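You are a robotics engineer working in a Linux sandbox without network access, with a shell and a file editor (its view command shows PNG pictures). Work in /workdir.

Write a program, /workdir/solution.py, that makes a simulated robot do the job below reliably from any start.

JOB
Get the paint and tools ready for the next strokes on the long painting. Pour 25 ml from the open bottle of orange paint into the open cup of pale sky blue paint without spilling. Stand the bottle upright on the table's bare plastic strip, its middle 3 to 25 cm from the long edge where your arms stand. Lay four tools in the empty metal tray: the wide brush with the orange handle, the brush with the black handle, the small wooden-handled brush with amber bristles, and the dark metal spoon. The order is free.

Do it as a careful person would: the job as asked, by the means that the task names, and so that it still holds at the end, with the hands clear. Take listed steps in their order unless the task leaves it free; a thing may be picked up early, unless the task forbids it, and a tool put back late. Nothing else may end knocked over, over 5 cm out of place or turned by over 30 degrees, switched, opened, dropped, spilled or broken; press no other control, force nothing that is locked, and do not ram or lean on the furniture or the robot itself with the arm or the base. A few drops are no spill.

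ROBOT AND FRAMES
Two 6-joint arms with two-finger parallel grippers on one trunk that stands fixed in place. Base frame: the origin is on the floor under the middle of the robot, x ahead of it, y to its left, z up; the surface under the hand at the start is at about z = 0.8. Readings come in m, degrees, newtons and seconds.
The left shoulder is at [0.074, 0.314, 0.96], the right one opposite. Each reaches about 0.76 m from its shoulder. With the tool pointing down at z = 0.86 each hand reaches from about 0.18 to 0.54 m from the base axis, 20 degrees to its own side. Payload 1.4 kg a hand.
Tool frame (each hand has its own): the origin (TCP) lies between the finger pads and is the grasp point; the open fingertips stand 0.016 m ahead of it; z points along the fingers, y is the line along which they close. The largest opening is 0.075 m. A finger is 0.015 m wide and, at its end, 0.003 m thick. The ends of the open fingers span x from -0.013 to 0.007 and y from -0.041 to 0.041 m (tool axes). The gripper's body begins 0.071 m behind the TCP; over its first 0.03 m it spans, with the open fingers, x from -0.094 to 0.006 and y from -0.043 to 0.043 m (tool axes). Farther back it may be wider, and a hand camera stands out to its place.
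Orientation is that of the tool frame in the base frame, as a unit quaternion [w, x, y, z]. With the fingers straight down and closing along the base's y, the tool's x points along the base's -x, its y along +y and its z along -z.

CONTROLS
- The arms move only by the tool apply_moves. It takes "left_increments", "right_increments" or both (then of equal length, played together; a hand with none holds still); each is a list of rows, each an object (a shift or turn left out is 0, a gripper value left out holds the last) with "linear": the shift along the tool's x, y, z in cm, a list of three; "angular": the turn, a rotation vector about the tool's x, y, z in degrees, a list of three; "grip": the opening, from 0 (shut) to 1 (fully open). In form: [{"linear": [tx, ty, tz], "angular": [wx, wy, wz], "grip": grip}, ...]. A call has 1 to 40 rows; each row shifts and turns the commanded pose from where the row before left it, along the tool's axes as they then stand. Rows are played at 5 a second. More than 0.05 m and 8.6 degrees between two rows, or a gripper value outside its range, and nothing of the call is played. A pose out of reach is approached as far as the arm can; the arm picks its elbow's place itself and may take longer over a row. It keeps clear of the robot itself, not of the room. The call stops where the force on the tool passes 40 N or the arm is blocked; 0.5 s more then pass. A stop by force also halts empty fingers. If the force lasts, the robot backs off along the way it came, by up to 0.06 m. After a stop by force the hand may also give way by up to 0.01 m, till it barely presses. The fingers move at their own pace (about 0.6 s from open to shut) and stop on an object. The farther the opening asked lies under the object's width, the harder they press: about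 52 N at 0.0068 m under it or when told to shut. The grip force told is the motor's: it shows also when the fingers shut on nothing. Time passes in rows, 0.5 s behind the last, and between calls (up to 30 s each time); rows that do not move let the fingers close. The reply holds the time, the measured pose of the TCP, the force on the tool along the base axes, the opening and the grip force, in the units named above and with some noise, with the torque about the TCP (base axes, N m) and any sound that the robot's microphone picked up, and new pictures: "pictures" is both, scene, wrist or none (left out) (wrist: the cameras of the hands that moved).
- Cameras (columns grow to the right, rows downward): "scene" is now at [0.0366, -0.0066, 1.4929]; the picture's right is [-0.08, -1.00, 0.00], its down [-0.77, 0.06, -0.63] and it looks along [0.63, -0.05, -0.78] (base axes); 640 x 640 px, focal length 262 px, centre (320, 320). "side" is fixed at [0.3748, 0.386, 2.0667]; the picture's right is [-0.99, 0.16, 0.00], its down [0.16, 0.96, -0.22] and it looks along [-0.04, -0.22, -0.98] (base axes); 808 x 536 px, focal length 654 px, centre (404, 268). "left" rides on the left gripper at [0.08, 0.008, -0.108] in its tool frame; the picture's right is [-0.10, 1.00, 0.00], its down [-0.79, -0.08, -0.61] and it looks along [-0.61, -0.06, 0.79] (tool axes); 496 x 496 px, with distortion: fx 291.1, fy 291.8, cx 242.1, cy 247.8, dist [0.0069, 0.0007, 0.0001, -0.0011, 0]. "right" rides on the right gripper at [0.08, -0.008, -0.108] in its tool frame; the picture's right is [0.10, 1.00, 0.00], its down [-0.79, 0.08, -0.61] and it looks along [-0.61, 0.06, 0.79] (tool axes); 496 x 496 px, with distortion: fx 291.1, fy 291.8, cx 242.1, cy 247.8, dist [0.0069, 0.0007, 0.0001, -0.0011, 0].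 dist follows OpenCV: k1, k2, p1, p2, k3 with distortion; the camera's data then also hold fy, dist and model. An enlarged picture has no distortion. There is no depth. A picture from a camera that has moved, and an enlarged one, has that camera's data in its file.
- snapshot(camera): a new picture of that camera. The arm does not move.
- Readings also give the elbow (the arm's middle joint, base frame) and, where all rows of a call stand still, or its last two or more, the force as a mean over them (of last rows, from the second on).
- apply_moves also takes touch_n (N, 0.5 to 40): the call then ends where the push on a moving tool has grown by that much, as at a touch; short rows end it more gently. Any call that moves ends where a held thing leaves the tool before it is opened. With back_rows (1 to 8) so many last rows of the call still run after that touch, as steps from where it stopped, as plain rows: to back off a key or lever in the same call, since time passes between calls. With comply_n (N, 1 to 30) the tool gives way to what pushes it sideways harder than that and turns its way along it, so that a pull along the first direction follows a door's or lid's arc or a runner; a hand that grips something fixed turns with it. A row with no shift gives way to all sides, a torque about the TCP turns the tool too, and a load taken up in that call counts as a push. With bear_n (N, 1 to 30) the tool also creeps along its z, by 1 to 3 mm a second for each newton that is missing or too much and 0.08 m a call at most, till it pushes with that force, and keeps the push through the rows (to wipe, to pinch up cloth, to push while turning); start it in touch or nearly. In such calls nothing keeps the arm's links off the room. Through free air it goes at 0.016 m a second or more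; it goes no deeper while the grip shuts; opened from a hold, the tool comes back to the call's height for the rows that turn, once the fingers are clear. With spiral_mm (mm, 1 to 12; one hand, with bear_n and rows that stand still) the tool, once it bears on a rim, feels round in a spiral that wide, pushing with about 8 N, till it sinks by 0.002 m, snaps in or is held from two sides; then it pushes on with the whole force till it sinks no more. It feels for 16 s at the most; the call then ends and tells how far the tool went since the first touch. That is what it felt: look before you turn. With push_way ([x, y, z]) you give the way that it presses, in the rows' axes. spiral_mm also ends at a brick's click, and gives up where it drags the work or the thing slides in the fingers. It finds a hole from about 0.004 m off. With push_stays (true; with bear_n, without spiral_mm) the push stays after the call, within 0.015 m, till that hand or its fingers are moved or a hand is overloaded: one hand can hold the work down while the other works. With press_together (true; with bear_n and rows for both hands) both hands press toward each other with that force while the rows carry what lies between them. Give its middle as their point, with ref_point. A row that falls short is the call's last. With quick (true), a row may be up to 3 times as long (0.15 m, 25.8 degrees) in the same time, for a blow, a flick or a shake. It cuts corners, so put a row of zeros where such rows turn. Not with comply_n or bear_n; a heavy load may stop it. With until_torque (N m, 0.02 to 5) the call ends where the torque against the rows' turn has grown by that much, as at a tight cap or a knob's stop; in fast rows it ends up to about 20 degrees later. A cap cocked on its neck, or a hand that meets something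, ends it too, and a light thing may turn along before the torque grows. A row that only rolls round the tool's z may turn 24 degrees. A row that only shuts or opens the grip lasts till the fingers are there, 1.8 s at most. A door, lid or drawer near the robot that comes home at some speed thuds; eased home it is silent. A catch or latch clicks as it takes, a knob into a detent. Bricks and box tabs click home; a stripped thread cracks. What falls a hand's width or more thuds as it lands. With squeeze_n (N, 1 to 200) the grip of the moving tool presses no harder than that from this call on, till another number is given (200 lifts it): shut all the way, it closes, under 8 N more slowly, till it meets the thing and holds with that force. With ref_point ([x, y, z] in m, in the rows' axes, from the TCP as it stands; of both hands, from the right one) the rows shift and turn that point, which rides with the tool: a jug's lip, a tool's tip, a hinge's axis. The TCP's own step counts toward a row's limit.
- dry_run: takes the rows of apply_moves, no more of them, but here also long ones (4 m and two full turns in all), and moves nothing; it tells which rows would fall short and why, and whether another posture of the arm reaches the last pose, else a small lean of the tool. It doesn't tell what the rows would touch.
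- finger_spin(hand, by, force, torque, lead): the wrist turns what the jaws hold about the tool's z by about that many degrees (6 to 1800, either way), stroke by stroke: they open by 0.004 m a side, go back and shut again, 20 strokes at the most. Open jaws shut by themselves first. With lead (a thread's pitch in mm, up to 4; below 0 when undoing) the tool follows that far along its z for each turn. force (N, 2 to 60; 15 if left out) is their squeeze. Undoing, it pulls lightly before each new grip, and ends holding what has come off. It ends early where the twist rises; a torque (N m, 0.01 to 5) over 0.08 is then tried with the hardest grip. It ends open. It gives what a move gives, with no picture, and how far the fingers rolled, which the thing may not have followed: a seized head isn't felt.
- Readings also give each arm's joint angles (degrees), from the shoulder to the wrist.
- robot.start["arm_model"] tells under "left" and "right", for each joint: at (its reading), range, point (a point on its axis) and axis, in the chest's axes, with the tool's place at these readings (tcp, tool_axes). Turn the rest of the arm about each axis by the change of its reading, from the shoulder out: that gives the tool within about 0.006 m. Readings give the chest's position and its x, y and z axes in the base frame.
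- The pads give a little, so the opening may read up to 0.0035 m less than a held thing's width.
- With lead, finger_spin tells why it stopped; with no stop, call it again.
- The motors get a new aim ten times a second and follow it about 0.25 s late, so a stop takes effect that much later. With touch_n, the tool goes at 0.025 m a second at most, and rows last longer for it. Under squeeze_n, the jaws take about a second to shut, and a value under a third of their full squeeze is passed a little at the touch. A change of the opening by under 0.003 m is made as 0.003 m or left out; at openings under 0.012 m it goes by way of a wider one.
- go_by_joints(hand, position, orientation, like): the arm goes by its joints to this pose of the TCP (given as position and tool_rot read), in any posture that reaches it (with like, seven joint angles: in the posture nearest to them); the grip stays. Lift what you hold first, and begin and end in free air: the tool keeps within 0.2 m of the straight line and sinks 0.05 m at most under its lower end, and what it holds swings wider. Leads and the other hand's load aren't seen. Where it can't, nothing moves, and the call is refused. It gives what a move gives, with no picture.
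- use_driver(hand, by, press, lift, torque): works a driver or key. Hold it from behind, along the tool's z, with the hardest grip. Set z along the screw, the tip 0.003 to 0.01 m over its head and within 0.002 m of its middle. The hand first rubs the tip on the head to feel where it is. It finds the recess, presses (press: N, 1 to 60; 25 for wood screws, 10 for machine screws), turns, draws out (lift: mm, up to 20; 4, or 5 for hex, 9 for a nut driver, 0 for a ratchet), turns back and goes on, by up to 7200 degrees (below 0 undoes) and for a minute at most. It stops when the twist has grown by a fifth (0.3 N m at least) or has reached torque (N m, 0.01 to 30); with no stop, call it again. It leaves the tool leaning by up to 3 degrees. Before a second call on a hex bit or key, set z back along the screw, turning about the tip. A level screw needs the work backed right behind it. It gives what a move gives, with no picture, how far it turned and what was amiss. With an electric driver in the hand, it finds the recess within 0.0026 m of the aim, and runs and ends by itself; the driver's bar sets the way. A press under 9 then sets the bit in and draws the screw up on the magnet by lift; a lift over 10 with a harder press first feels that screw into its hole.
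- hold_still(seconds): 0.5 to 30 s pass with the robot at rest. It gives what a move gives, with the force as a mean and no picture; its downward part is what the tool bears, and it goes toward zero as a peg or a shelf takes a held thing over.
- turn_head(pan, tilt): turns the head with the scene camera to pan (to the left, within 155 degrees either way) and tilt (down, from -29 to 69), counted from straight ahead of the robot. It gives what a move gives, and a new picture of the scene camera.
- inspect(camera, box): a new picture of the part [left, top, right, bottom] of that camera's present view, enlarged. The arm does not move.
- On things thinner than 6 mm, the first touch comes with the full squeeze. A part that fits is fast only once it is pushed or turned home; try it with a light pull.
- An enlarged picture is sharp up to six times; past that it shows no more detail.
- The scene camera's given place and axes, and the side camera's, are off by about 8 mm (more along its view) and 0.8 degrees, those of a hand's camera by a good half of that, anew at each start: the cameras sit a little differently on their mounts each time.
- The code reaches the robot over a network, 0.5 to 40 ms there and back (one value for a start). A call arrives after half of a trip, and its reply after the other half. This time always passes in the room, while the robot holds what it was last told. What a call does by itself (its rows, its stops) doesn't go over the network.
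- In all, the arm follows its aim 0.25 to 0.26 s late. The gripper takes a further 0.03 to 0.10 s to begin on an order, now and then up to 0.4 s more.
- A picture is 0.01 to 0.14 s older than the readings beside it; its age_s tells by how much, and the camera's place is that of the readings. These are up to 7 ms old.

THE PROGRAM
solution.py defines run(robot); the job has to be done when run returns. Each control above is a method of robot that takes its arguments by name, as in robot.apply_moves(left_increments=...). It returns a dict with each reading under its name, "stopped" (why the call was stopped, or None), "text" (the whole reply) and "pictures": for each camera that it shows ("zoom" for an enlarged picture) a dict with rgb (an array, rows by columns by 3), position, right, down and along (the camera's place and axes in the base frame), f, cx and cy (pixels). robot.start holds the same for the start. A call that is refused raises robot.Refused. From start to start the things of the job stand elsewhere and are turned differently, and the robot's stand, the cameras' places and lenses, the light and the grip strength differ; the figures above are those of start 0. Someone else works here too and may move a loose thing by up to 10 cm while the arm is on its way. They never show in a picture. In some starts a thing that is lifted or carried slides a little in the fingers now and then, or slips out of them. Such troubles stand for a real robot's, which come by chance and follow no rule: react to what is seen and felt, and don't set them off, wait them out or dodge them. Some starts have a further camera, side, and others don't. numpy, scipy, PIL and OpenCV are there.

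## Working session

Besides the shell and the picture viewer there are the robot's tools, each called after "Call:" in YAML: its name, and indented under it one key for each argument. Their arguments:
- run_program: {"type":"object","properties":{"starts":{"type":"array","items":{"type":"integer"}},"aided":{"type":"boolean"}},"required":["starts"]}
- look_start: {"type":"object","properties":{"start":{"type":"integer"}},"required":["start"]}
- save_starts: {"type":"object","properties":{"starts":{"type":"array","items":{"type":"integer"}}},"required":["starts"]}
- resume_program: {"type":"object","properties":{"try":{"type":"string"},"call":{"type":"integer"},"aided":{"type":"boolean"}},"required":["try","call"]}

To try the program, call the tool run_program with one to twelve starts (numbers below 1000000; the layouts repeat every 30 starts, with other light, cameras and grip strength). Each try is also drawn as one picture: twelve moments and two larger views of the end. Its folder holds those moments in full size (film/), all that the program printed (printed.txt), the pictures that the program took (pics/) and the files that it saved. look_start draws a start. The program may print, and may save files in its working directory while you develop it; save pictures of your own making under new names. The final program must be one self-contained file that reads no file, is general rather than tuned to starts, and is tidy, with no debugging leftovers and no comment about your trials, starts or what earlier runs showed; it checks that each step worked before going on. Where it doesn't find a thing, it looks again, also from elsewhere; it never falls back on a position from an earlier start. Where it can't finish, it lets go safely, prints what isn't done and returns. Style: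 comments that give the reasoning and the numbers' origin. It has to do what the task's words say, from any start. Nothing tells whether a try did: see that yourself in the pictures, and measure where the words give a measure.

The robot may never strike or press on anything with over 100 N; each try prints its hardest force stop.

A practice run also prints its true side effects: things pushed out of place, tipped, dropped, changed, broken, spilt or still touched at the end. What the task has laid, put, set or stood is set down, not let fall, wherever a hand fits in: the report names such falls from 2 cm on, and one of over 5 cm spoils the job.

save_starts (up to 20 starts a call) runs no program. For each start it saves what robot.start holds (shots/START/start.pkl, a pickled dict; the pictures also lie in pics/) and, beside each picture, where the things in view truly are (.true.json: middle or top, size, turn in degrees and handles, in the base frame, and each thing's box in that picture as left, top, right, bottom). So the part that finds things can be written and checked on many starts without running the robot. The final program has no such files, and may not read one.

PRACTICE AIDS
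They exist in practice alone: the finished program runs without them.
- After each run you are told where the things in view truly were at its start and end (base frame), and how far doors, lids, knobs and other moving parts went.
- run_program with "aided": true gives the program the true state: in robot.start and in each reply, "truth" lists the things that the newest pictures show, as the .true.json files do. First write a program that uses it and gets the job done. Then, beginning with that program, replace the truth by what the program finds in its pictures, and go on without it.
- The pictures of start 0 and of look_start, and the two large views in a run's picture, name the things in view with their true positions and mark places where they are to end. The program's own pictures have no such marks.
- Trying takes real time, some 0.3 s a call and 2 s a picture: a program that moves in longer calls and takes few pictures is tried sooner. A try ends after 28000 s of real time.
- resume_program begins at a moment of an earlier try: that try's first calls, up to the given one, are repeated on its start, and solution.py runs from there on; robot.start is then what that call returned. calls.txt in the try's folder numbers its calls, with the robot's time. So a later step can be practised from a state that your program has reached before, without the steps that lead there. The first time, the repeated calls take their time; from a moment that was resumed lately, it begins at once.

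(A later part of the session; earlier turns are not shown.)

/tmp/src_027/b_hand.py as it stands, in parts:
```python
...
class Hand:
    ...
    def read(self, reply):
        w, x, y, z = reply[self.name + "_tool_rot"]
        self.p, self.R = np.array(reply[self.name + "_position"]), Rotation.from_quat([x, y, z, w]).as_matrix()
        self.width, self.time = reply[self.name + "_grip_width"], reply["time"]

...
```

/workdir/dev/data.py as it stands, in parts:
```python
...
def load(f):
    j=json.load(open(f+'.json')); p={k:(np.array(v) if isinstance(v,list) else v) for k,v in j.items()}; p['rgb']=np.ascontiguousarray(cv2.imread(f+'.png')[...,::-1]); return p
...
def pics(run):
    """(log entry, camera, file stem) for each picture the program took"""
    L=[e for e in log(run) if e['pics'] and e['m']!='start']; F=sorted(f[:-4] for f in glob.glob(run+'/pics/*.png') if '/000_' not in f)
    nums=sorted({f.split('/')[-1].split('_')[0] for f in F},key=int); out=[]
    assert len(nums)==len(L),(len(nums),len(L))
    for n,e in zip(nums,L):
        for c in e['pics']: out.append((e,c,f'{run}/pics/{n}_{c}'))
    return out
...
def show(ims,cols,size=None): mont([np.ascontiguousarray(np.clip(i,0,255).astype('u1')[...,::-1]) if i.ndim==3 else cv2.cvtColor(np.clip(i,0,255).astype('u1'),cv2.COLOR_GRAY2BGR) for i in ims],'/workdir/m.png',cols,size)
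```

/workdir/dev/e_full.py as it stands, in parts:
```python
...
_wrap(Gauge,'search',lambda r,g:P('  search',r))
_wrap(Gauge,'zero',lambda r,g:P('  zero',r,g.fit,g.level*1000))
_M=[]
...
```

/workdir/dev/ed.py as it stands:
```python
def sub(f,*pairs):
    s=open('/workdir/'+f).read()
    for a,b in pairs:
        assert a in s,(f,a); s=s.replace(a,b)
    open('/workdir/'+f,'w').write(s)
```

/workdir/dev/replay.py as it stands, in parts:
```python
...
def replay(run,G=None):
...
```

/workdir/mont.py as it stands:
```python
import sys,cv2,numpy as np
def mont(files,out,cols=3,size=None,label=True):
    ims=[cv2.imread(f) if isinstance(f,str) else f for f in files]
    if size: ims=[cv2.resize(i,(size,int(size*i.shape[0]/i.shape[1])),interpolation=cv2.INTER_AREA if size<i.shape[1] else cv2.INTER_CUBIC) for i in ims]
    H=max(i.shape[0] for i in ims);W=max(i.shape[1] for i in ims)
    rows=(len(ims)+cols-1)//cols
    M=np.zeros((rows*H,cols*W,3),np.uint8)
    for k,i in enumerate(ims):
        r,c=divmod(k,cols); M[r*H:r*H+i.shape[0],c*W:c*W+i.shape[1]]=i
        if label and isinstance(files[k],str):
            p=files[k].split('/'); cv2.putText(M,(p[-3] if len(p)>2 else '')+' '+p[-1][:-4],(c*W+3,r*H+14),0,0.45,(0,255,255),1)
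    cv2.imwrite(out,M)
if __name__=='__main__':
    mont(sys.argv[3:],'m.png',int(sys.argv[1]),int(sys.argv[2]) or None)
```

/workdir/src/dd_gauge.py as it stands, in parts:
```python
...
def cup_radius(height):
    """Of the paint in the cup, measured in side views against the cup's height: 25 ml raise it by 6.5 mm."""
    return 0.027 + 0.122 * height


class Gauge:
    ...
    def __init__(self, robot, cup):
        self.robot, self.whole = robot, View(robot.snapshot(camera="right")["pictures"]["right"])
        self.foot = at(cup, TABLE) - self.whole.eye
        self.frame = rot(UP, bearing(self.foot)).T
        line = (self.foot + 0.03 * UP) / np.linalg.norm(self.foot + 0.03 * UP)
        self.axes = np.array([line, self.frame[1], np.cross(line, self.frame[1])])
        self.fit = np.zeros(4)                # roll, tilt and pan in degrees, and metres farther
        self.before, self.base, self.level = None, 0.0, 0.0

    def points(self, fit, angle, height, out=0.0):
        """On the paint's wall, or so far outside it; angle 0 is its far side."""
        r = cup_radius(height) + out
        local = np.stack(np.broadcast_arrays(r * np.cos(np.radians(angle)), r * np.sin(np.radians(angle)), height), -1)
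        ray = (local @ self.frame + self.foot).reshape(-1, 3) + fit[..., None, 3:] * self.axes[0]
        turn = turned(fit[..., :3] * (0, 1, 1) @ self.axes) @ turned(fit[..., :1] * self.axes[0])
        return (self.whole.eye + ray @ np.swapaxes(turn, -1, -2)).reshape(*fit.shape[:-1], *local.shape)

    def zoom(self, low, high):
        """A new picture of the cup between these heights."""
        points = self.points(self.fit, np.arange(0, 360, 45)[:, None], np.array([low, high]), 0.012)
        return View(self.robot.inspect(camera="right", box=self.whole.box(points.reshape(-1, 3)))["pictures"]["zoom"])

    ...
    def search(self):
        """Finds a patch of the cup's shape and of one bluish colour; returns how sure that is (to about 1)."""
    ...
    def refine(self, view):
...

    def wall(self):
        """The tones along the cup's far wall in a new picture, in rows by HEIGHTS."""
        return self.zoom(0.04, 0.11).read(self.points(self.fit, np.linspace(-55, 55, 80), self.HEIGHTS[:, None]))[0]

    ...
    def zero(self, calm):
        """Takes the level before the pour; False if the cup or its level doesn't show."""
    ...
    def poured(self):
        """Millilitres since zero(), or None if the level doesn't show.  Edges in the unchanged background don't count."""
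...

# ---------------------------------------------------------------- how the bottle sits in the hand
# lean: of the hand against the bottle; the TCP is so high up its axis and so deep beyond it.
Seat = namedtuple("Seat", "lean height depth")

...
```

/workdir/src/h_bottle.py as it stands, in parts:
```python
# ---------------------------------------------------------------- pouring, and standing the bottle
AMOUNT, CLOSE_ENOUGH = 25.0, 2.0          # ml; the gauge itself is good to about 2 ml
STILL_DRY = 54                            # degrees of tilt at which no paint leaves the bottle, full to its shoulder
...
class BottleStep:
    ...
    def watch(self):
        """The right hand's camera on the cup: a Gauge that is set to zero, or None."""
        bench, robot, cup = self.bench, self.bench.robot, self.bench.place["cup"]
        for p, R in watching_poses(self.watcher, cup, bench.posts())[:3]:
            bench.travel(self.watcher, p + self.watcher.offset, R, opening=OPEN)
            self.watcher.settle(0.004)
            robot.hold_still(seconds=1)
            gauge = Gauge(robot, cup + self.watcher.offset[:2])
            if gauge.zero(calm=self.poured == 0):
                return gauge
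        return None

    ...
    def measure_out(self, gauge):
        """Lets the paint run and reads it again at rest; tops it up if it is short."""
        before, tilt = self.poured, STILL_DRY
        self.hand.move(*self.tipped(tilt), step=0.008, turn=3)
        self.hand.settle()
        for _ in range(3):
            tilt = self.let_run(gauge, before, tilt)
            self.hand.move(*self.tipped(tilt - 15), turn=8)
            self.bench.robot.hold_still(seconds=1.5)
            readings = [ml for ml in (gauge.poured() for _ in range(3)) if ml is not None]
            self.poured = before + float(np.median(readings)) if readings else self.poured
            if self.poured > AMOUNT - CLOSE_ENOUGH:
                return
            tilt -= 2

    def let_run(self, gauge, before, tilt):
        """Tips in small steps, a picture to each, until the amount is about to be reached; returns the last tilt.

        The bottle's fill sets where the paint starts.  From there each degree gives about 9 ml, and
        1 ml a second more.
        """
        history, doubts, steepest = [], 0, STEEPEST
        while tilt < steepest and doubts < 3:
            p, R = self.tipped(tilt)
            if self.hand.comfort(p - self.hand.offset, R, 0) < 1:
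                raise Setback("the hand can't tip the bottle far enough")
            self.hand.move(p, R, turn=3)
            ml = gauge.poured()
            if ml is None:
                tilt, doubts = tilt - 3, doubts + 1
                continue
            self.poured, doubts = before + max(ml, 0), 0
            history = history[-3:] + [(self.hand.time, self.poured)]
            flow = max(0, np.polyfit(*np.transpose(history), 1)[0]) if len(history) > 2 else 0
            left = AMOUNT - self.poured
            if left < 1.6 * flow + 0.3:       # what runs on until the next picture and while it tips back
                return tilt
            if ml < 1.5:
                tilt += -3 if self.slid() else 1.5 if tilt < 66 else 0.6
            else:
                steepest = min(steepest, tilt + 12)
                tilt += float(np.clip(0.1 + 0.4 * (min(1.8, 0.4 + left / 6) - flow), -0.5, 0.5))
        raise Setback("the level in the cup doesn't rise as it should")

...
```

View /workdir/m.png

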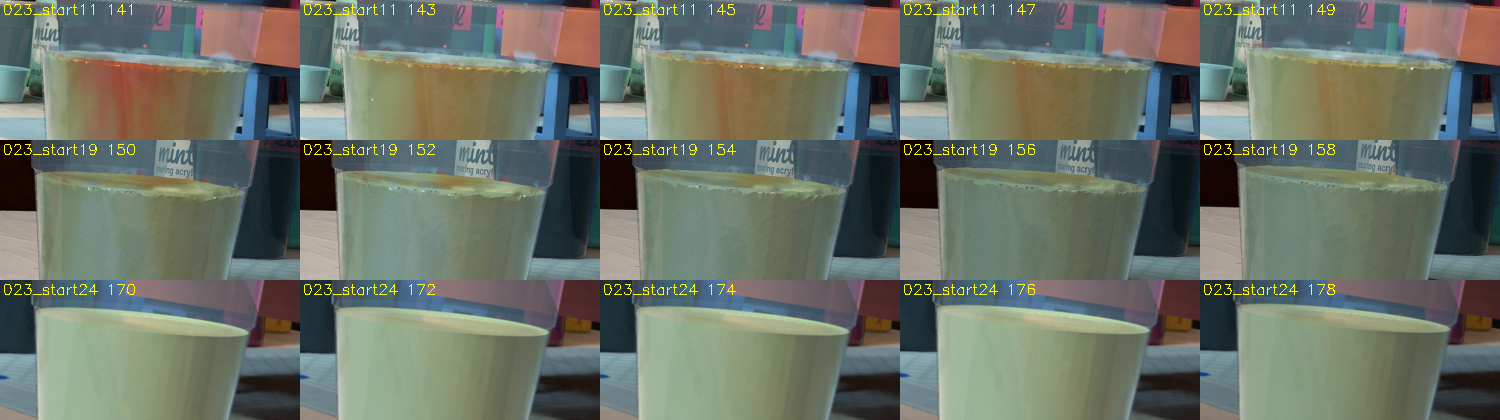

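```bash
cd /workdir && ./py - <<'E'
from data import *
ims=[]
for r in ['runs/027_start38','runs/024_start31','runs/029_start38']:
    P=[x for x in pics(r) if x[0]['tag'] in('after','pour') and x[1]=='zoom' and x[0]['k']['camera']=='right']
    for e,c,f in [P[i] for i in (-24,-22,-20,-17,-14,-11,-8,-6,-5,-4,-3,-1)]:
        im=cv2.resize(load(f)['rgb'][::-1,::-1],(300,260),interpolation=cv2.INTER_AREA)[90:200]; im=np.ascontiguousarray(im); cv2.putText(im,r[5:]+' %d'%e['n'],(2,14),0,0.5,(255,255,0),1); ims.append(im)
show(ims,6)
E
```

```text
(no output)
```

View /workdir/m.png

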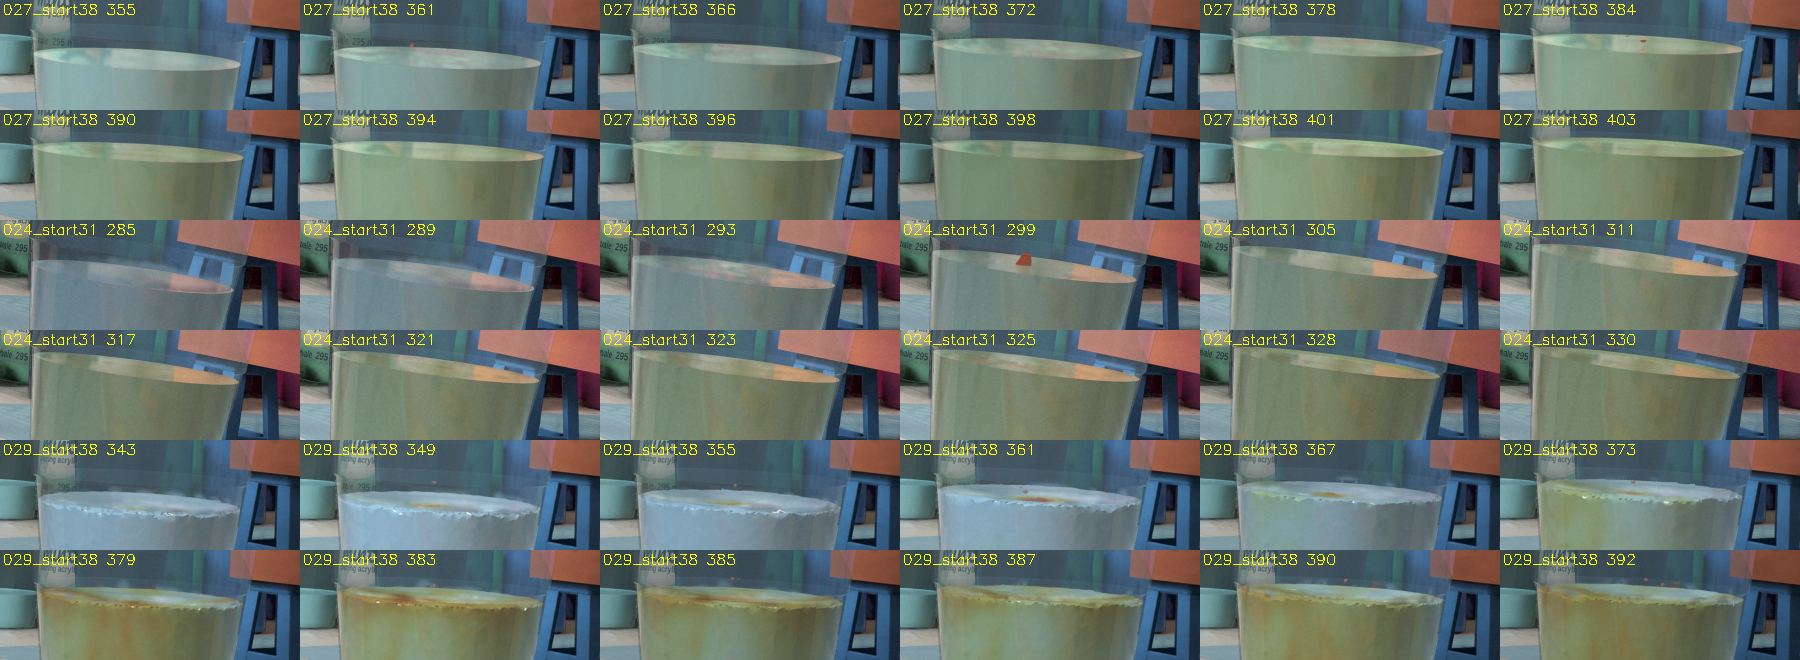

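```bash
cd /workdir && cat dev/replay.py; grep -h zero runs/027_start38/notes.txt runs/029_start38/notes.txt; ls /tmp/*.py | tr '\n' ' '
```

```text
from data import *
globals().update(lib())
class Fake:
    def __init__(s,P): s.P=P; s.i=0
    def get(s,k):
        e,c,f=s.P[s.i]; s.i+=1; s.e=e; return {'pictures':{k:load(f)}}
    def snapshot(s,camera): return s.get(camera)
    def inspect(s,camera,box): return s.get('zoom')
def replay(run,G=None):
    P=[x for x in pics(run) if x[0]['tag'] in('obs','pour','after','late') and x[0]['k'].get('camera')=='right']
    i=max(i for i,x in enumerate(P) if x[1]=='right'); P=P[i:]
    import re
    txt=open(run+'/notes.txt').read()
    cup=np.array([t for t in (truth(e).get('cup') for e in log(run)) if t][-1]['centre'][:2])
    m=re.findall(r'CUPXY \[(.*?)\]',txt)
    if m: cup=np.array(m[-1].split(),float)
    R=Fake(P); g=(G or Gauge)(R,cup); return R,g
if __name__=='__main__':
    rows=[]
    for run in sys.argv[1:]:
        R,g=replay(run); W=[]; w0=g.wall; g.wall=lambda:(W.append(w0()),W[-1])[1]; g.zero(True); Lv=[g.level]; ml=[0]
        while R.i<len(R.P): ml.append(g.poured()); Lv.append(g.level)
        idx=[0]+list(range(len(W)-23,len(W))); cols=[]; lo=int((Lv[0]-0.047)*1e4)
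        for i in idx:
            w=W[i]; rgb=np.exp(w@np.linalg.inv(np.array([[0.25, 1.5, 0.0], [0.25, -1.5, 1.5], [0.25, 0.0, -1.5]]) )*[1,1,1]); rgb=(rgb/rgb.mean()*130)
            r=int(round((Lv[i]-0.045)*1e4)); rgb[r,:8]=(255,0,0); rgb[:,-1]=0; c=np.ascontiguousarray(cv2.resize(rgb[lo:lo+130][::-1],None,fx=1,fy=2).clip(0,255).astype('u1')); cv2.putText(c,'X' if ml[i] is None else '%.1f'%ml[i],(2,255),0,0.6,(0,0,0),2); cols.append(c)
        rows.append(np.hstack(cols))
    cv2.imwrite('m.png',np.vstack(rows)[...,::-1])
 285.0 #252   zero True [-2.167  2.572 -0.337  0.002] 62.400
 274.0 #243   zero True [-2.395  2.21   0.156  0.002] 59.900
/tmp/a.py /tmp/b1.py /tmp/b2.py /tmp/c1.py /tmp/d1.py /tmp/f1.py /tmp/f2.py /tmp/f3.py /tmp/g2.py /tmp/g3.py /tmp/g4.py /tmp/g5.py /tmp/h1.py /tmp/h2.py /tmp/h3.py /tmp/hb1.py /tmp/hb2.py /tmp/hb3.py /tmp/hb4.py /tmp/hb5.py /tmp/hb6.py /tmp/j1.py /tmp/k1.py /tmp/l1.py /tmp/l2.py /tmp/l3.py /tmp/o.py /tmp/o2.py /tmp/o3.py /tmp/p1.py /tmp/p2.py /tmp/p3.py /tmp/p4.py /tmp/pv.py /tmp/s1.py /tmp/s2.py /tmp/s3.py /tmp/sf.py /tmp/sf2.py /tmp/sf3.py /tmp/sf4.py /tmp/sp1.py /tmp/sp2.py /tmp/sp3.py /tmp/sp4.py /tmp/sp5.py /tmp/t1.py /tmp/t2.py /tmp/t3.py /tmp/t4.py /tmp/t5.py /tmp/t6.py /tmp/t7.py /tmp/t8.py /tmp/v1.py /tmp/v2.py /tmp/v3.py /tmp/v4.py /tmp/v5.py /tmp/v6.py /tmp/w1.py 
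```

```bash
cd /workdir && ./py dev/replay.py runs/027_start38 runs/024_start31 runs/029_start38 runs/029_start27
```

```text
(no output)
```

View /workdir/m.png

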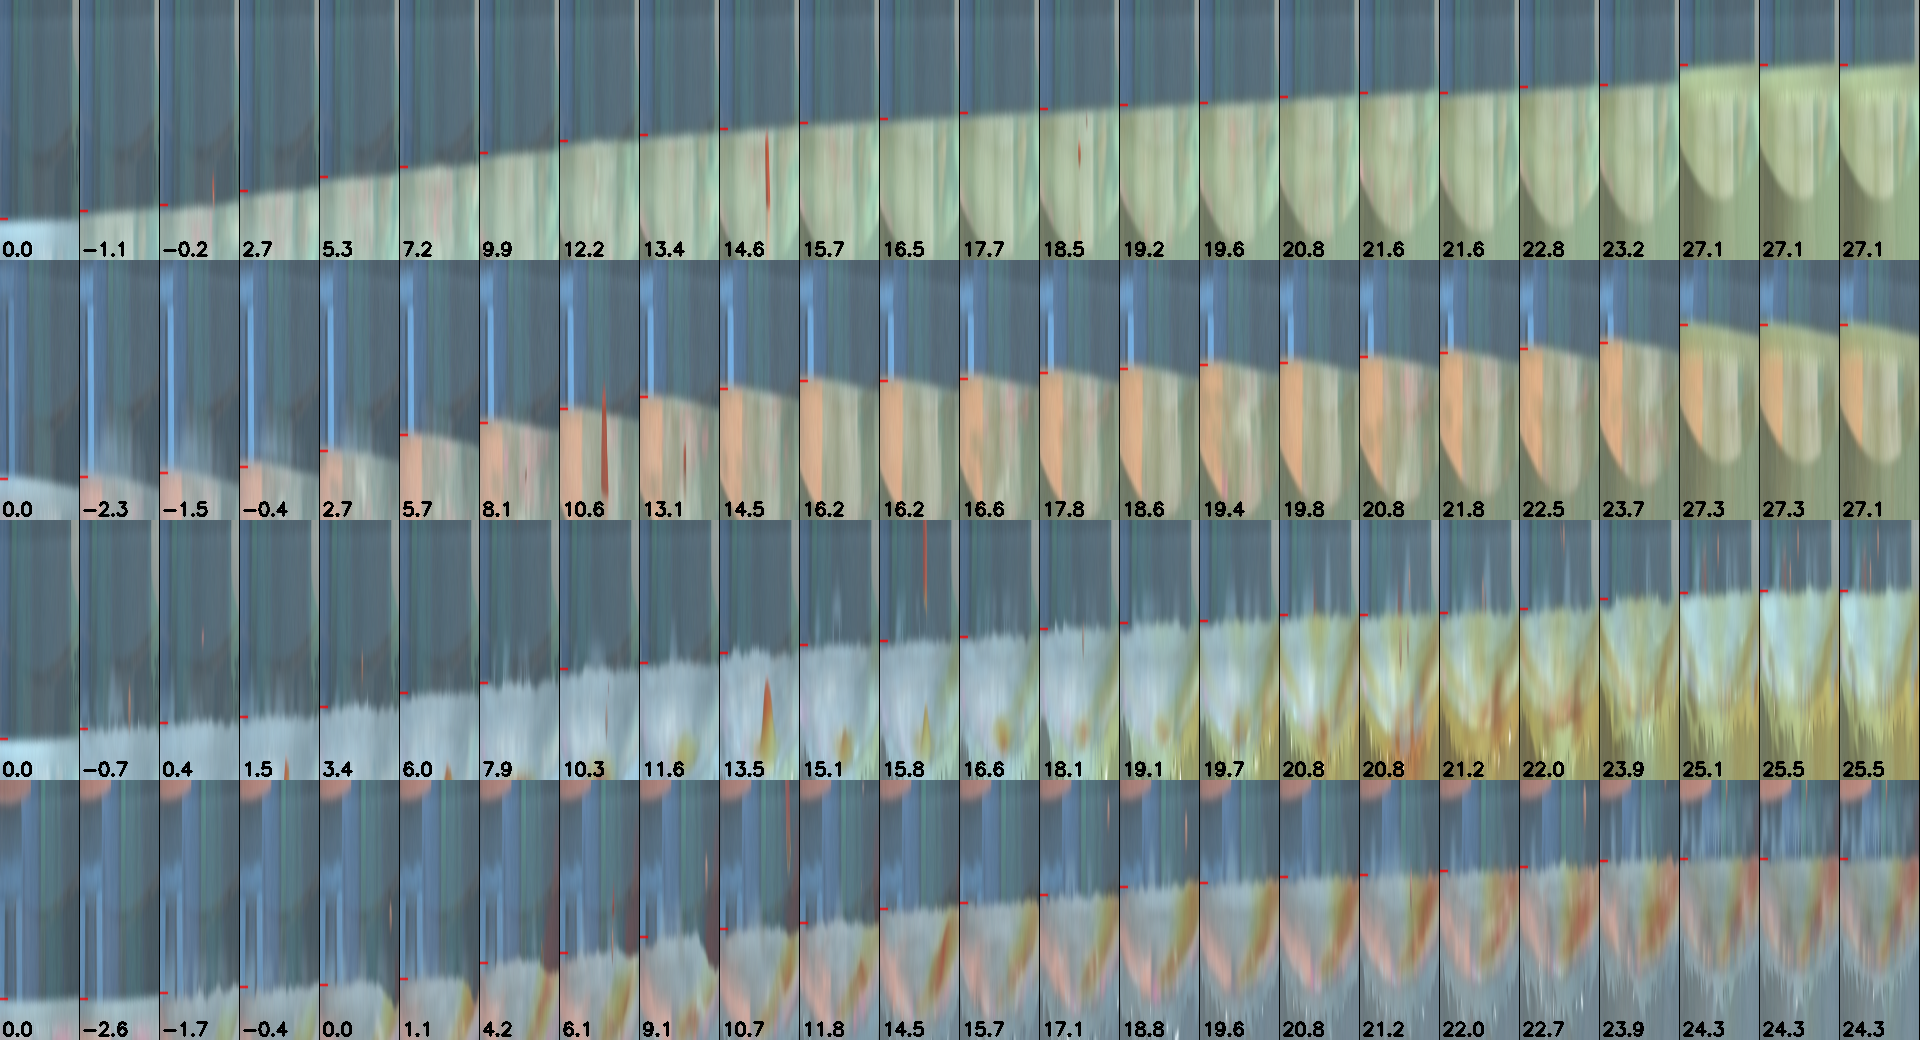

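```bash
cd /workdir && cat > /tmp/r1.py <<'E'
from replay import *
import pickle
out={}
for run in sorted(glob.glob('runs/02[1-9]*')):
    try: R,g=replay(run)
    except Exception as e: continue
    V=[]; z0=g.zoom; g.zoom=lambda *a:(V.append(z0(*a)),V[-1])[1]
    try:
        if not g.zero(True): continue
    except IndexError: continue
    rows=[]; L0=g.level
    def keep(ml):
        H=g.level+np.arange(-0.008,0.004,0.0001)[:,None]
        near=V[-1].read(g.points(g.fit,np.linspace(125,235,160),H))[0]; far=V[-1].read(g.points(g.fit,np.linspace(-55,55,160),H))[0]
        rows.append((R.e['tag'],ml,g.level-L0,near.astype('f2'),far.astype('f2')))
    keep(0)
    try:
        while R.i<len(R.P): keep(g.poured())
    except Exception as e: print(run,e)
    out[run]=rows
pickle.dump(out,open('/tmp/r1.pkl','wb')); print(len(out))
E
time ./py /tmp/r1.py; cat > /tmp/r2.py <<'E'
from data import *
import pickle
D=pickle.load(open('/tmp/r1.pkl','rb')); ims=[]
Mi=np.linalg.inv(np.array([[0.25, 1.5, 0.0], [0.25, -1.5, 1.5], [0.25, 0.0, -1.5]]))
for run,rows in list(D.items())[::2]:
    for i in (0,-18,-6,-1):
        if len(rows)<20: continue
        rgb=np.exp(rows[i][3].astype('f')@Mi); ims.append((rgb/rgb.mean()*130)[::-1])
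show(ims,12)
E
./py /tmp/r2.py
```

```text
34
real	0m51.973s
user	0m46.077s
sys	0m2.075s
```

View /workdir/m.png

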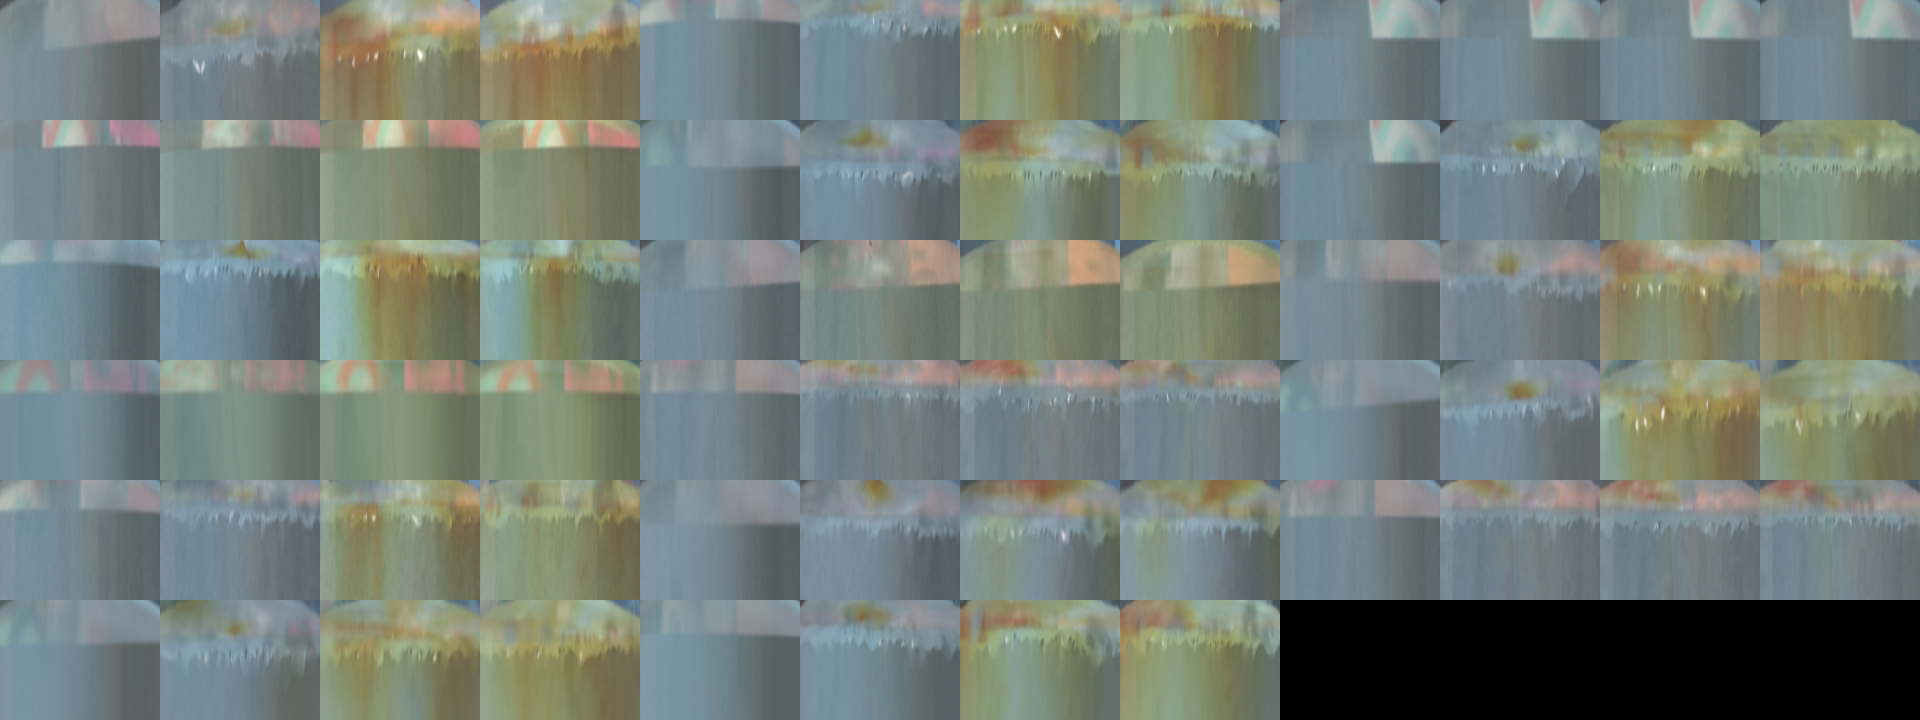

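```bash
cd /workdir && cat > /tmp/r3.py <<'E'
from data import *
import pickle
D=pickle.load(open('/tmp/r1.pkl','rb'))
def rough(near,k=3,q=75):
    b=near[...,0].astype('f'); b=cv2.GaussianBlur(b,(0,0),1.0)
    d=np.abs(b[:,2*k:]+b[:,:-2*k]-2*b[:,k:-k]); r=np.percentile(d,q,axis=1); return r.max(), np.percentile(r,20)
for k,q in ((3,50),(3,70),(4,60)):
  print(k,q)
  for run,rows in D.items():
    v=np.array([rough(r[3],k,q) for r in rows]); ml=np.array([r[1] or 0 for r in rows]); f=ml>4
    if not f.any(): continue
    x=v[:,0]-v[:,1]; y=v[:,0]/v[:,1]
    if (k,q)==(3,50): print(run[5:],'zero %.0f/%.1f'%(x[0]*1e3,y[0]),'flow %.0f..%.0f ratio %.1f..%.1f'%(x[f].min()*1e3,x[f].max()*1e3,y[f].min(),y[f].max()),'noise %.0f'%(v[0,1]*1e3))
    else: print('%.0f:%.0f..%.0f'%(x[0]*1e3,x[f].min()*1e3,x[f].max()*1e3),end=' ')
E
./py /tmp/r3.py
```

```text
3 50
021_start1 zero 4/1.7 flow 18..42 ratio 2.5..5.7 noise 6
021_start14 zero 3/1.6 flow 5..15 ratio 1.7..3.3 noise 6
022_start11 zero 4/1.9 flow 24..51 ratio 4.4..9.3 noise 5
022_start13 zero 3/1.5 flow 30..48 ratio 4.6..7.4 noise 6
022_start21 zero 6/1.9 flow 18..49 ratio 3.0..8.6 noise 7
022_start22 zero 7/2.0 flow 6..12 ratio 1.7..2.5 noise 7
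022_start24 zero 4/2.0 flow 18..49 ratio 4.7..9.4 noise 4
022_start8 zero 6/2.1 flow 33..62 ratio 6.6..10.4 noise 5
023_start11 zero 39/8.3 flow 24..53 ratio 3.2..8.0 noise 5
023_start19 zero 5/1.7 flow 26..68 ratio 3.7..9.5 noise 7
023_start24 zero 2/1.5 flow 2..11 ratio 1.4..3.4 noise 4
024_start25 zero 4/1.6 flow 22..67 ratio 3.5..9.6 noise 7
024_start27 zero 6/1.9 flow 16..52 ratio 2.2..6.3 noise 7
024_start31 zero 3/1.4 flow 4..11 ratio 1.4..2.2 noise 7
024_start33 zero 3/1.8 flow 25..56 ratio 5.2..11.8 noise 3
024_start35 zero 5/1.9 flow 22..43 ratio 3.8..5.4 noise 6
024_start38 zero 5/1.8 flow 5..8 ratio 1.7..2.3 noise 6
024_start48 zero 5/2.1 flow 6..13 ratio 1.8..3.8 noise 4
024_start49 zero 4/1.5 flow 27..57 ratio 3.5..7.9 noise 7
027_start27 zero 5/1.7 flow 14..44 ratio 2.6..5.8 noise 7
027_start38 zero 7/2.3 flow 3..10 ratio 1.4..2.5 noise 6
027_start40 zero 6/2.6 flow 23..46 ratio 4.1..8.9 noise 4
027_start41 zero 4/1.7 flow 25..53 ratio 3.7..7.3 noise 6
027_start42 zero 3/1.4 flow 26..49 ratio 3.3..6.7 noise 8
027_start43 zero 4/1.9 flow 21..50 ratio 3.4..9.4 noise 4
027_start44 zero 5/2.0 flow 29..49 ratio 5.6..8.5 noise 5
027_start48 zero 3/1.7 flow 25..48 ratio 4.6..10.2 noise 5
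029_start27 zero 5/1.7 flow 11..54 ratio 2.3..6.7 noise 7
029_start38 zero 5/1.9 flow 34..70 ratio 4.8..10.1 noise 6
029_start40 zero 5/2.1 flow 29..60 ratio 5.8..12.0 noise 4
029_start42 zero 3/1.4 flow 21..48 ratio 2.7..5.7 noise 8
029_start43 zero 2/1.5 flow 27..53 ratio 5.7..10.5 noise 4
029_start45 zero 3/1.4 flow 23..56 ratio 3.8..8.5 noise 8
3 70
9:31..105 7:9..24 8:43..82 4:42..83 9:27..76 14:10..19 7:40..74 18:59..102 64:35..85 7:46..107 4:6..19 4:41..115 11:33..81 7:7..21 4:45..89 9:36..81 10:8..13 8:8..21 5:42..90 7:23..74 11:7..16 13:51..75 8:38..95 6:41..82 11:42..78 9:46..81 8:43..87 11:23..91 9:54..109 7:52..100 6:37..87 4:53..93 6:42..101 4 60
11:29..75 9:11..30 10:43..84 5:47..81 13:29..76 17:12..24 5:34..78 11:54..108 68:35..80 9:46..116 4:4..22 5:39..105 11:24..80 5:8..25 5:36..95 11:34..78 10:10..17 11:13..25 6:44..75 8:24..72 14:10..22 14:42..86 9:41..98 9:41..82 9:41..85 8:42..75 9:46..83 11:20..91 10:56..107 10:50..119 8:39..82 3:47..81 7:40..89 
```

```bash
cd /workdir && ./py - <<'E'
from ed import sub
s=open('src/dd_gauge.py').read()
a=s.index("    def wall(self):"); b=s.index("\n\n# ---------------------------------------------------------------- how the bottle sits")
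s=s[:a]+'''    def wall(self, view):
        """The tones along the cup's far wall, in rows by HEIGHTS."""
        return view.read(self.points(self.fit, np.linspace(-55, 55, 80), self.HEIGHTS[:, None]))[0]

    def find_edge(self, wall, counts, least):
        """Sets the paint's edge to the best one among the places that count, if at least so much of it shows."""
        step = np.roll(wall, 4, 0) - np.roll(wall, -4, 0)
        step = step[..., 0] + 0.5 * np.linalg.norm(step[..., 1:], axis=-1)      # paint is brighter, or of another hue
        shown = (np.tanh(step / 0.12) * counts).mean(1)
        row = 8 + shown[8:-8].argmax()
        if shown[row] > least:
            self.edge = np.median(self.HEIGHTS[row - 8 + step[row - 8:row + 9].argmax(0)])
        return shown[row] > least

    def level(self, view, running):
        """Where the edge would stand if the paint were calm.

        Against known amounts, rippled paint shows 0.4 mm higher.  Smooth paint shows 0.5 mm lower
        while more runs in: it then lacks the rim that creeps up the wall.
        """
        heights = self.edge + np.arange(-0.008, 0.004, 0.0001)[:, None]
        near = cv2.GaussianBlur(view.read(self.points(self.fit, np.linspace(125, 235, 160), heights))[0][..., 0], (0, 0), 1)
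        rows = np.median(np.abs(near[:, 6:] + near[:, :-6] - 2 * near[:, 3:-3]), axis=1)
        self.ragged = self.ragged[-4:] + [rows.max() - np.percentile(rows, 20)]
        rippled = np.median(self.ragged) > 0.016          # a smooth near edge gives about 0.008, a rippled one 0.035
        return self.edge + (-0.0004 if rippled else 0.0005 * running)

    def zero(self):
        """Takes the level before the pour; False if the cup or its level doesn't show."""
        if self.search() < 0.4:
            return False
        self.refine(self.zoom(-0.006, 0.1))
        view = self.zoom(0.04, 0.11)
        self.before = self.wall(view)
        found = self.find_edge(self.before, (self.HEIGHTS < 0.069)[:, None], 0.6)      # the cup's own ridge is at 71 mm
        self.base = self.level(view, False)
        return found

    def poured(self, tipped):
        """Millilitres since zero(), or None if the level doesn't show.  Edges in the unchanged background don't count."""
        view, heights = self.zoom(0.04, 0.11), self.HEIGHTS[:, None]
        wall = self.wall(view)
        change = wall - self.before
        change -= np.median(change[self.HEIGHTS > 0.08].reshape(-1, 3), axis=0)        # the exposure varies
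        covered = np.roll(np.tanh(np.linalg.norm(change, axis=-1) / 0.08), 4, 0)
        near = (heights > max(self.edge - 0.002, self.base - 0.001)) & (heights < self.edge + 0.004)
        if not self.find_edge(wall, near * np.where(heights < self.base + 0.0007, 1, covered), 0.3):
            return None
        level = self.level(view, tipped and self.edge > self.base + 0.0006)
        return 1e6 * math.pi * cup_radius((self.base + level) / 2)**2 * (level - self.base)
'''+s[b:]
s=s.replace("        self.before, self.base, self.level = None, 0.0, 0.0\n","        self.before, self.base = None, 0.0    # the wall and the level at zero()\n        self.edge, self.ragged = 0.0, []      # the paint's far edge, and how ragged its near edge has lately been\n")
s=s.replace("def find_edge(self","def find_paint(self").replace("self.find_edge(","self.find_paint(")
open('src/dd_gauge.py','w').write(s)
sub('src/h_bottle.py',("gauge.zero(calm=self.poured == 0)","gauge.zero()"),("(gauge.poured() for","(gauge.poured(tipped=False) for"),("ml = gauge.poured()","ml = gauge.poured(tipped=True)"),("if ml < 1.5:","if ml < 2.5:"))
sub('dev/e_full.py',("g.level*1000","g.base*1000"))
E
cat > /tmp/r4.py <<'E'
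from replay import *
for run in sorted(glob.glob('runs/02[1-9]*')):
    try: R,g=replay(run)
    except Exception as e: continue
    try:
        if not g.zero(): print(run,'no zero'); continue
    except IndexError: continue
    o=[]; rg=[]
    try:
        while R.i<len(R.P):
            t=R.P[R.i][0]['tag']; o.append((t,g.poured(t=='pour'))); rg.append(np.median(g.ragged))
    except Exception as e: print(run,e)
    p=[x for t,x in o if t=='pour' and x is not None]; a=[x for t,x in o if t=='after' and x is not None]
    if not a: continue
    k=next(i for i,x in enumerate(p) if x>2.5)
    print(run[5:],'base %.1f'%(g.base*1e3),'dry %.1f..%.1f'%(min(p[:k-3]),max(p[:k-3])),' '.join('%.1f'%x for x in p[k-3:k+3]),'..',' '.join('%.1f'%x for x in p[-3:]),'| %.1f'%np.median(a),'rag %.0f..%.0f'%(1e3*min(rg[-15:]),1e3*max(rg[-15:])),sum(x is None for t,x in o))
E
./py /tmp/r4.py
```

```text
021_start1 base 61.7 dry -0.6..1.1 0.2 0.4 2.3 3.9 6.2 9.1 .. 22.2 24.1 24.7 | 26.5 rag 21..27 0
021_start14 base 62.4 dry -1.9..0.8 -1.1 0.8 1.5 4.9 9.1 11.4 .. 25.8 27.0 28.2 | 29.4 rag 7..10 0
022_start11 base 58.7 dry -1.1..1.1 -0.4 0.7 2.2 4.4 6.3 9.2 .. 20.6 21.3 23.2 | 23.6 rag 32..43 0
022_start13 base 60.6 dry 0.0..1.1 0.7 0.7 1.1 4.9 5.2 1.9 .. 21.2 22.0 23.9 | 25.9 rag 33..43 1
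022_start21 base 59.8 dry -1.5..0.7 -0.4 0.0 1.5 2.8 5.2 7.4 .. 21.5 22.3 24.2 | 25.0 rag 22..33 0
022_start22 base 59.5 dry -0.7..1.8 -0.4 0.7 0.0 4.1 5.9 8.6 .. 26.8 27.2 28.0 | 29.6 rag 8..10 0
022_start24 base 62.8 dry -0.4..0.6 0.0 1.1 2.3 3.0 5.7 8.0 .. 21.6 22.7 24.7 | 24.7 rag 28..43 0
022_start8 base 60.6 dry 0.0..1.5 1.5 1.5 1.5 5.2 1.9 1.9 .. 22.0 22.0 24.7 | 25.1 rag 44..57 0
023_start11 base 58.1 dry -1.6..0.7 -0.7 0.9 1.5 2.9 5.5 8.5 .. 22.4 24.3 24.7 | 26.6 rag 27..37 0
023_start19 base 62.3 dry -0.4..1.5 1.3 0.4 1.9 2.6 4.9 8.0 .. 23.4 24.2 25.0 | 26.6 rag 39..44 0
023_start24 base 62.7 dry -1.9..1.1 -0.8 0.4 1.9 4.9 7.0 9.5 .. 25.5 26.3 27.5 | 29.0 rag 2..11 0
024_start25 base 59.0 dry 0.0..0.4 0.7 1.5 1.5 2.9 5.9 7.8 .. 21.8 22.9 24.1 | 25.6 rag 34..41 0
024_start27 base 59.5 dry -0.4..0.4 1.1 0.7 2.2 3.3 5.9 9.7 .. 22.2 22.6 24.9 | 24.9 rag 20..37 0
024_start31 base 63.4 dry -1.9..0.8 -1.1 0.4 1.1 4.2 7.2 10.3 .. 26.4 27.2 28.4 | 30.0 rag 5..9 0
024_start33 base 59.0 dry -0.7..1.8 0.0 1.1 1.5 2.9 5.5 7.8 .. 22.5 23.7 25.2 | 26.8 rag 27..45 0
024_start35 base 60.0 dry 0.0..0.7 1.1 0.6 1.9 3.0 5.6 7.1 .. 21.5 23.5 24.2 | 25.0 rag 25..37 0
024_start38 base 60.1 dry -1.5..1.5 -0.4 0.7 2.0 5.0 7.1 10.1 .. 28.1 29.3 30.5 | 32.8 rag 6..8 0
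024_start48 base 59.5 dry -2.2..0.0 -0.7 1.1 1.8 6.3 9.3 12.7 .. 27.6 28.0 28.8 | 29.6 rag 6..10 0
024_start49 base 61.4 dry -0.4..1.1 0.7 1.5 1.9 3.4 4.9 7.9 .. 24.5 24.9 26.0 | 28.0 rag 36..46 0
027_start27 base 59.6 dry -0.7..0.4 0.0 1.1 2.2 4.4 7.8 11.2 .. 22.4 23.4 24.2 | 24.5 rag 29..40 0
027_start38 base 62.3 dry -2.3..0.0 0.4 0.8 1.5 4.3 7.2 9.9 .. 26.2 27.4 27.8 | 29.8 rag 5..10 0
027_start40 base 63.6 dry -0.8..0.4 0.4 0.0 1.1 3.0 4.6 6.5 .. 20.9 22.1 23.3 | 24.8 rag 29..37 0
027_start41 base 59.0 dry -0.4..0.7 -0.7 1.1 2.2 5.5 7.0 10.4 .. 22.1 23.5 24.1 | 24.8 rag 26..43 0
027_start42 base 59.3 dry -1.8..0.9 1.5 1.5 2.2 3.3 5.4 7.0 .. 22.2 23.0 24.9 | 26.0 rag 27..40 0
027_start43 base 62.2 dry 0.0..0.4 0.8 -0.8 1.1 2.6 5.5 7.2 .. 22.2 23.2 25.0 | 27.4 rag 31..41 0
027_start44 base 60.3 dry 0.0..1.1 0.7 0.7 1.3 4.5 1.5 3.3 .. 22.3 23.5 24.7 | 24.7 rag 31..41 0
027_start48 base 59.4 dry -1.5..1.1 -0.4 -0.4 1.8 2.6 5.2 7.0 .. 22.6 23.4 24.1 | 25.5 rag 28..42 0
029_start27 base 62.2 dry -0.4..0.4 0.0 0.0 0.9 4.2 1.1 2.3 .. 23.0 23.8 25.0 | 25.4 rag 34..43 0
029_start38 base 59.9 dry 0.0..0.4 0.0 0.2 1.1 4.5 4.5 0.7 .. 22.3 23.0 25.0 | 26.5 rag 40..61 0
029_start40 base 62.8 dry 0.0..0.4 0.0 0.4 0.8 4.9 0.0 1.1 .. 23.5 23.9 25.1 | 27.9 rag 42..48 0
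029_start42 base 59.3 dry -0.4..0.4 1.8 0.0 1.5 3.7 5.6 7.8 .. 22.2 23.3 24.1 | 25.6 rag 28..40 0
029_start43 base 59.5 dry -1.5..0.0 0.0 0.4 1.5 3.3 5.2 7.4 .. 22.6 23.0 23.8 | 25.7 rag 35..47 0
029_start45 base 58.0 dry 0.0..0.4 0.4 0.2 0.4 4.0 0.7 0.7 .. 24.3 25.0 25.8 | 28.9 rag 40..47 0
```

```bash
cd /workdir && ./py - <<'E'
from ed import sub
sub('src/dd_gauge.py',("level = self.level(view, tipped and self.edge > self.base + 0.0006)","level = self.level(view, tipped * np.interp(self.edge - self.base, (0.001, 0.003), (0, 1)))"),
("self.base = self.level(view, False)","self.base = self.level(view, 0)"),
("while more runs in: it then lacks the rim that creeps up the wall.","while more runs in (running: 0 to 1), since it then lacks the rim that creeps up the wall."))
sub('src/h_bottle.py',("if ml < 2.5:","if ml < 3:"),("the gauge itself is good to about 2 ml","the gauge itself is good to about 1 ml"))
E
sed -i 's/x>2.5/x>3/' /tmp/r4.py; ./py /tmp/r4.py | cut -c1-100
```

```text
021_start1 base 61.7 dry -0.6..1.1 0.2 0.4 2.3 3.9 6.2 9.1 .. 22.2 24.1 24.7 | 26.5 rag 21..27 0
021_start14 base 62.4 dry -1.9..0.8 -1.1 0.8 1.5 3.0 8.1 10.9 .. 25.8 27.0 28.2 | 29.4 rag 7..10 0
022_start11 base 58.7 dry -1.1..1.1 -0.4 0.7 2.2 4.4 6.3 9.2 .. 20.6 21.3 23.2 | 23.6 rag 32..43 0
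022_start13 base 60.6 dry 0.0..1.1 0.7 1.1 3.0 3.4 1.9 1.5 .. 21.2 22.0 23.9 | 25.9 rag 33..43 1
022_start21 base 59.8 dry -1.5..0.7 0.0 1.5 2.8 5.2 7.4 10.4 .. 21.5 22.3 24.2 | 25.0 rag 22..33 0
022_start22 base 59.5 dry -0.7..1.8 0.7 0.0 2.2 4.2 7.4 11.2 .. 26.8 27.2 28.0 | 29.6 rag 8..10 0
022_start24 base 62.8 dry -0.4..0.6 0.0 1.1 2.3 3.0 5.7 8.0 .. 21.6 22.7 24.7 | 24.7 rag 28..43 0
022_start8 base 60.6 dry 0.0..1.5 1.5 1.5 1.5 3.4 1.9 1.9 .. 22.0 22.0 24.7 | 25.1 rag 44..57 0
023_start11 base 58.1 dry -1.6..0.7 0.9 1.5 2.9 5.5 8.5 11.8 .. 22.4 24.3 24.7 | 26.6 rag 27..37 0
023_start19 base 62.3 dry -0.4..1.5 0.4 1.9 2.6 4.9 8.0 10.6 .. 23.4 24.2 25.0 | 26.6 rag 39..44 0
023_start24 base 62.7 dry -1.9..1.1 -0.8 0.4 1.9 3.0 5.4 8.6 .. 25.5 26.3 27.5 | 29.0 rag 2..11 0
024_start25 base 59.0 dry 0.0..0.7 1.5 1.5 2.9 5.9 7.8 10.4 .. 21.8 22.9 24.1 | 25.6 rag 34..41 0
024_start27 base 59.5 dry -0.4..0.4 1.1 0.7 2.2 3.3 5.9 9.7 .. 22.2 22.6 24.9 | 24.9 rag 20..37 0
024_start31 base 63.4 dry -1.9..0.8 0.4 1.1 2.3 5.7 9.6 12.5 .. 26.4 27.2 28.4 | 30.0 rag 5..9 0
024_start33 base 59.0 dry -0.7..1.8 1.1 1.5 2.9 5.5 7.8 10.8 .. 22.5 23.7 25.2 | 26.8 rag 27..45 0
024_start35 base 60.0 dry 0.0..1.1 0.6 1.9 3.0 5.6 7.1 10.5 .. 21.5 23.5 24.2 | 25.0 rag 25..37 0
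024_start38 base 60.1 dry -1.5..1.5 -0.4 0.7 2.0 3.2 5.6 9.3 .. 28.1 29.3 30.5 | 32.8 rag 6..8 0
024_start48 base 59.5 dry -2.2..0.0 -0.7 1.1 1.8 4.6 8.4 12.6 .. 27.6 28.0 28.8 | 29.6 rag 6..10 0
024_start49 base 61.4 dry -0.4..1.1 0.7 1.5 1.9 3.4 4.9 7.9 .. 24.5 24.9 26.0 | 28.0 rag 36..46 0
027_start27 base 59.6 dry -0.7..0.4 0.0 1.1 2.2 4.4 7.8 11.2 .. 22.4 23.4 24.2 | 24.5 rag 29..40 0
027_start38 base 62.3 dry -2.3..0.4 0.8 1.5 2.5 5.7 9.0 11.4 .. 26.2 27.4 27.8 | 29.8 rag 5..10 0
027_start40 base 63.6 dry -0.8..0.4 0.4 0.0 1.1 3.0 4.6 6.5 .. 20.9 22.1 23.3 | 24.8 rag 29..37 0
027_start41 base 59.0 dry -0.4..0.7 -0.7 1.1 2.2 5.5 7.0 10.4 .. 22.1 23.5 24.1 | 24.8 rag 26..43 0
027_start42 base 59.3 dry -1.8..0.9 1.5 1.5 2.2 3.3 5.4 7.0 .. 22.2 23.0 24.9 | 26.0 rag 27..40 0
027_start43 base 62.2 dry 0.0..0.8 -0.8 1.1 2.6 5.5 7.2 10.6 .. 22.2 23.2 25.0 | 27.4 rag 31..41 0
027_start44 base 60.3 dry 0.0..1.1 1.3 2.6 1.5 3.3 5.6 7.5 .. 22.3 23.5 24.7 | 24.7 rag 31..41 0
027_start48 base 59.4 dry -1.5..1.1 -0.4 1.8 2.6 5.2 7.0 9.7 .. 22.6 23.4 24.1 | 25.5 rag 28..42 0
029_start27 base 62.2 dry -0.4..0.9 2.3 1.1 2.3 5.3 7.2 10.2 .. 23.0 23.8 25.0 | 25.4 rag 34..43 0
029_start38 base 59.9 dry 0.0..2.6 1.1 0.7 1.1 3.3 1.9 1.5 .. 22.3 23.0 25.0 | 26.5 rag 40..61 0
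029_start40 base 62.8 dry 0.0..0.4 0.0 0.4 0.8 3.0 0.0 1.1 .. 23.5 23.9 25.1 | 27.9 rag 42..48 0
029_start42 base 59.3 dry -0.4..0.4 1.8 0.0 1.5 3.7 5.6 7.8 .. 22.2 23.3 24.1 | 25.6 rag 28..40 0
029_start43 base 59.5 dry -1.5..0.0 0.0 0.4 1.5 3.3 5.2 7.4 .. 22.6 23.0 23.8 | 25.7 rag 35..47 0
029_start45 base 58.0 dry 0.0..2.2 0.7 1.8 2.9 5.9 7.0 9.9 .. 24.3 25.0 25.8 | 28.9 rag 40..47 0
```

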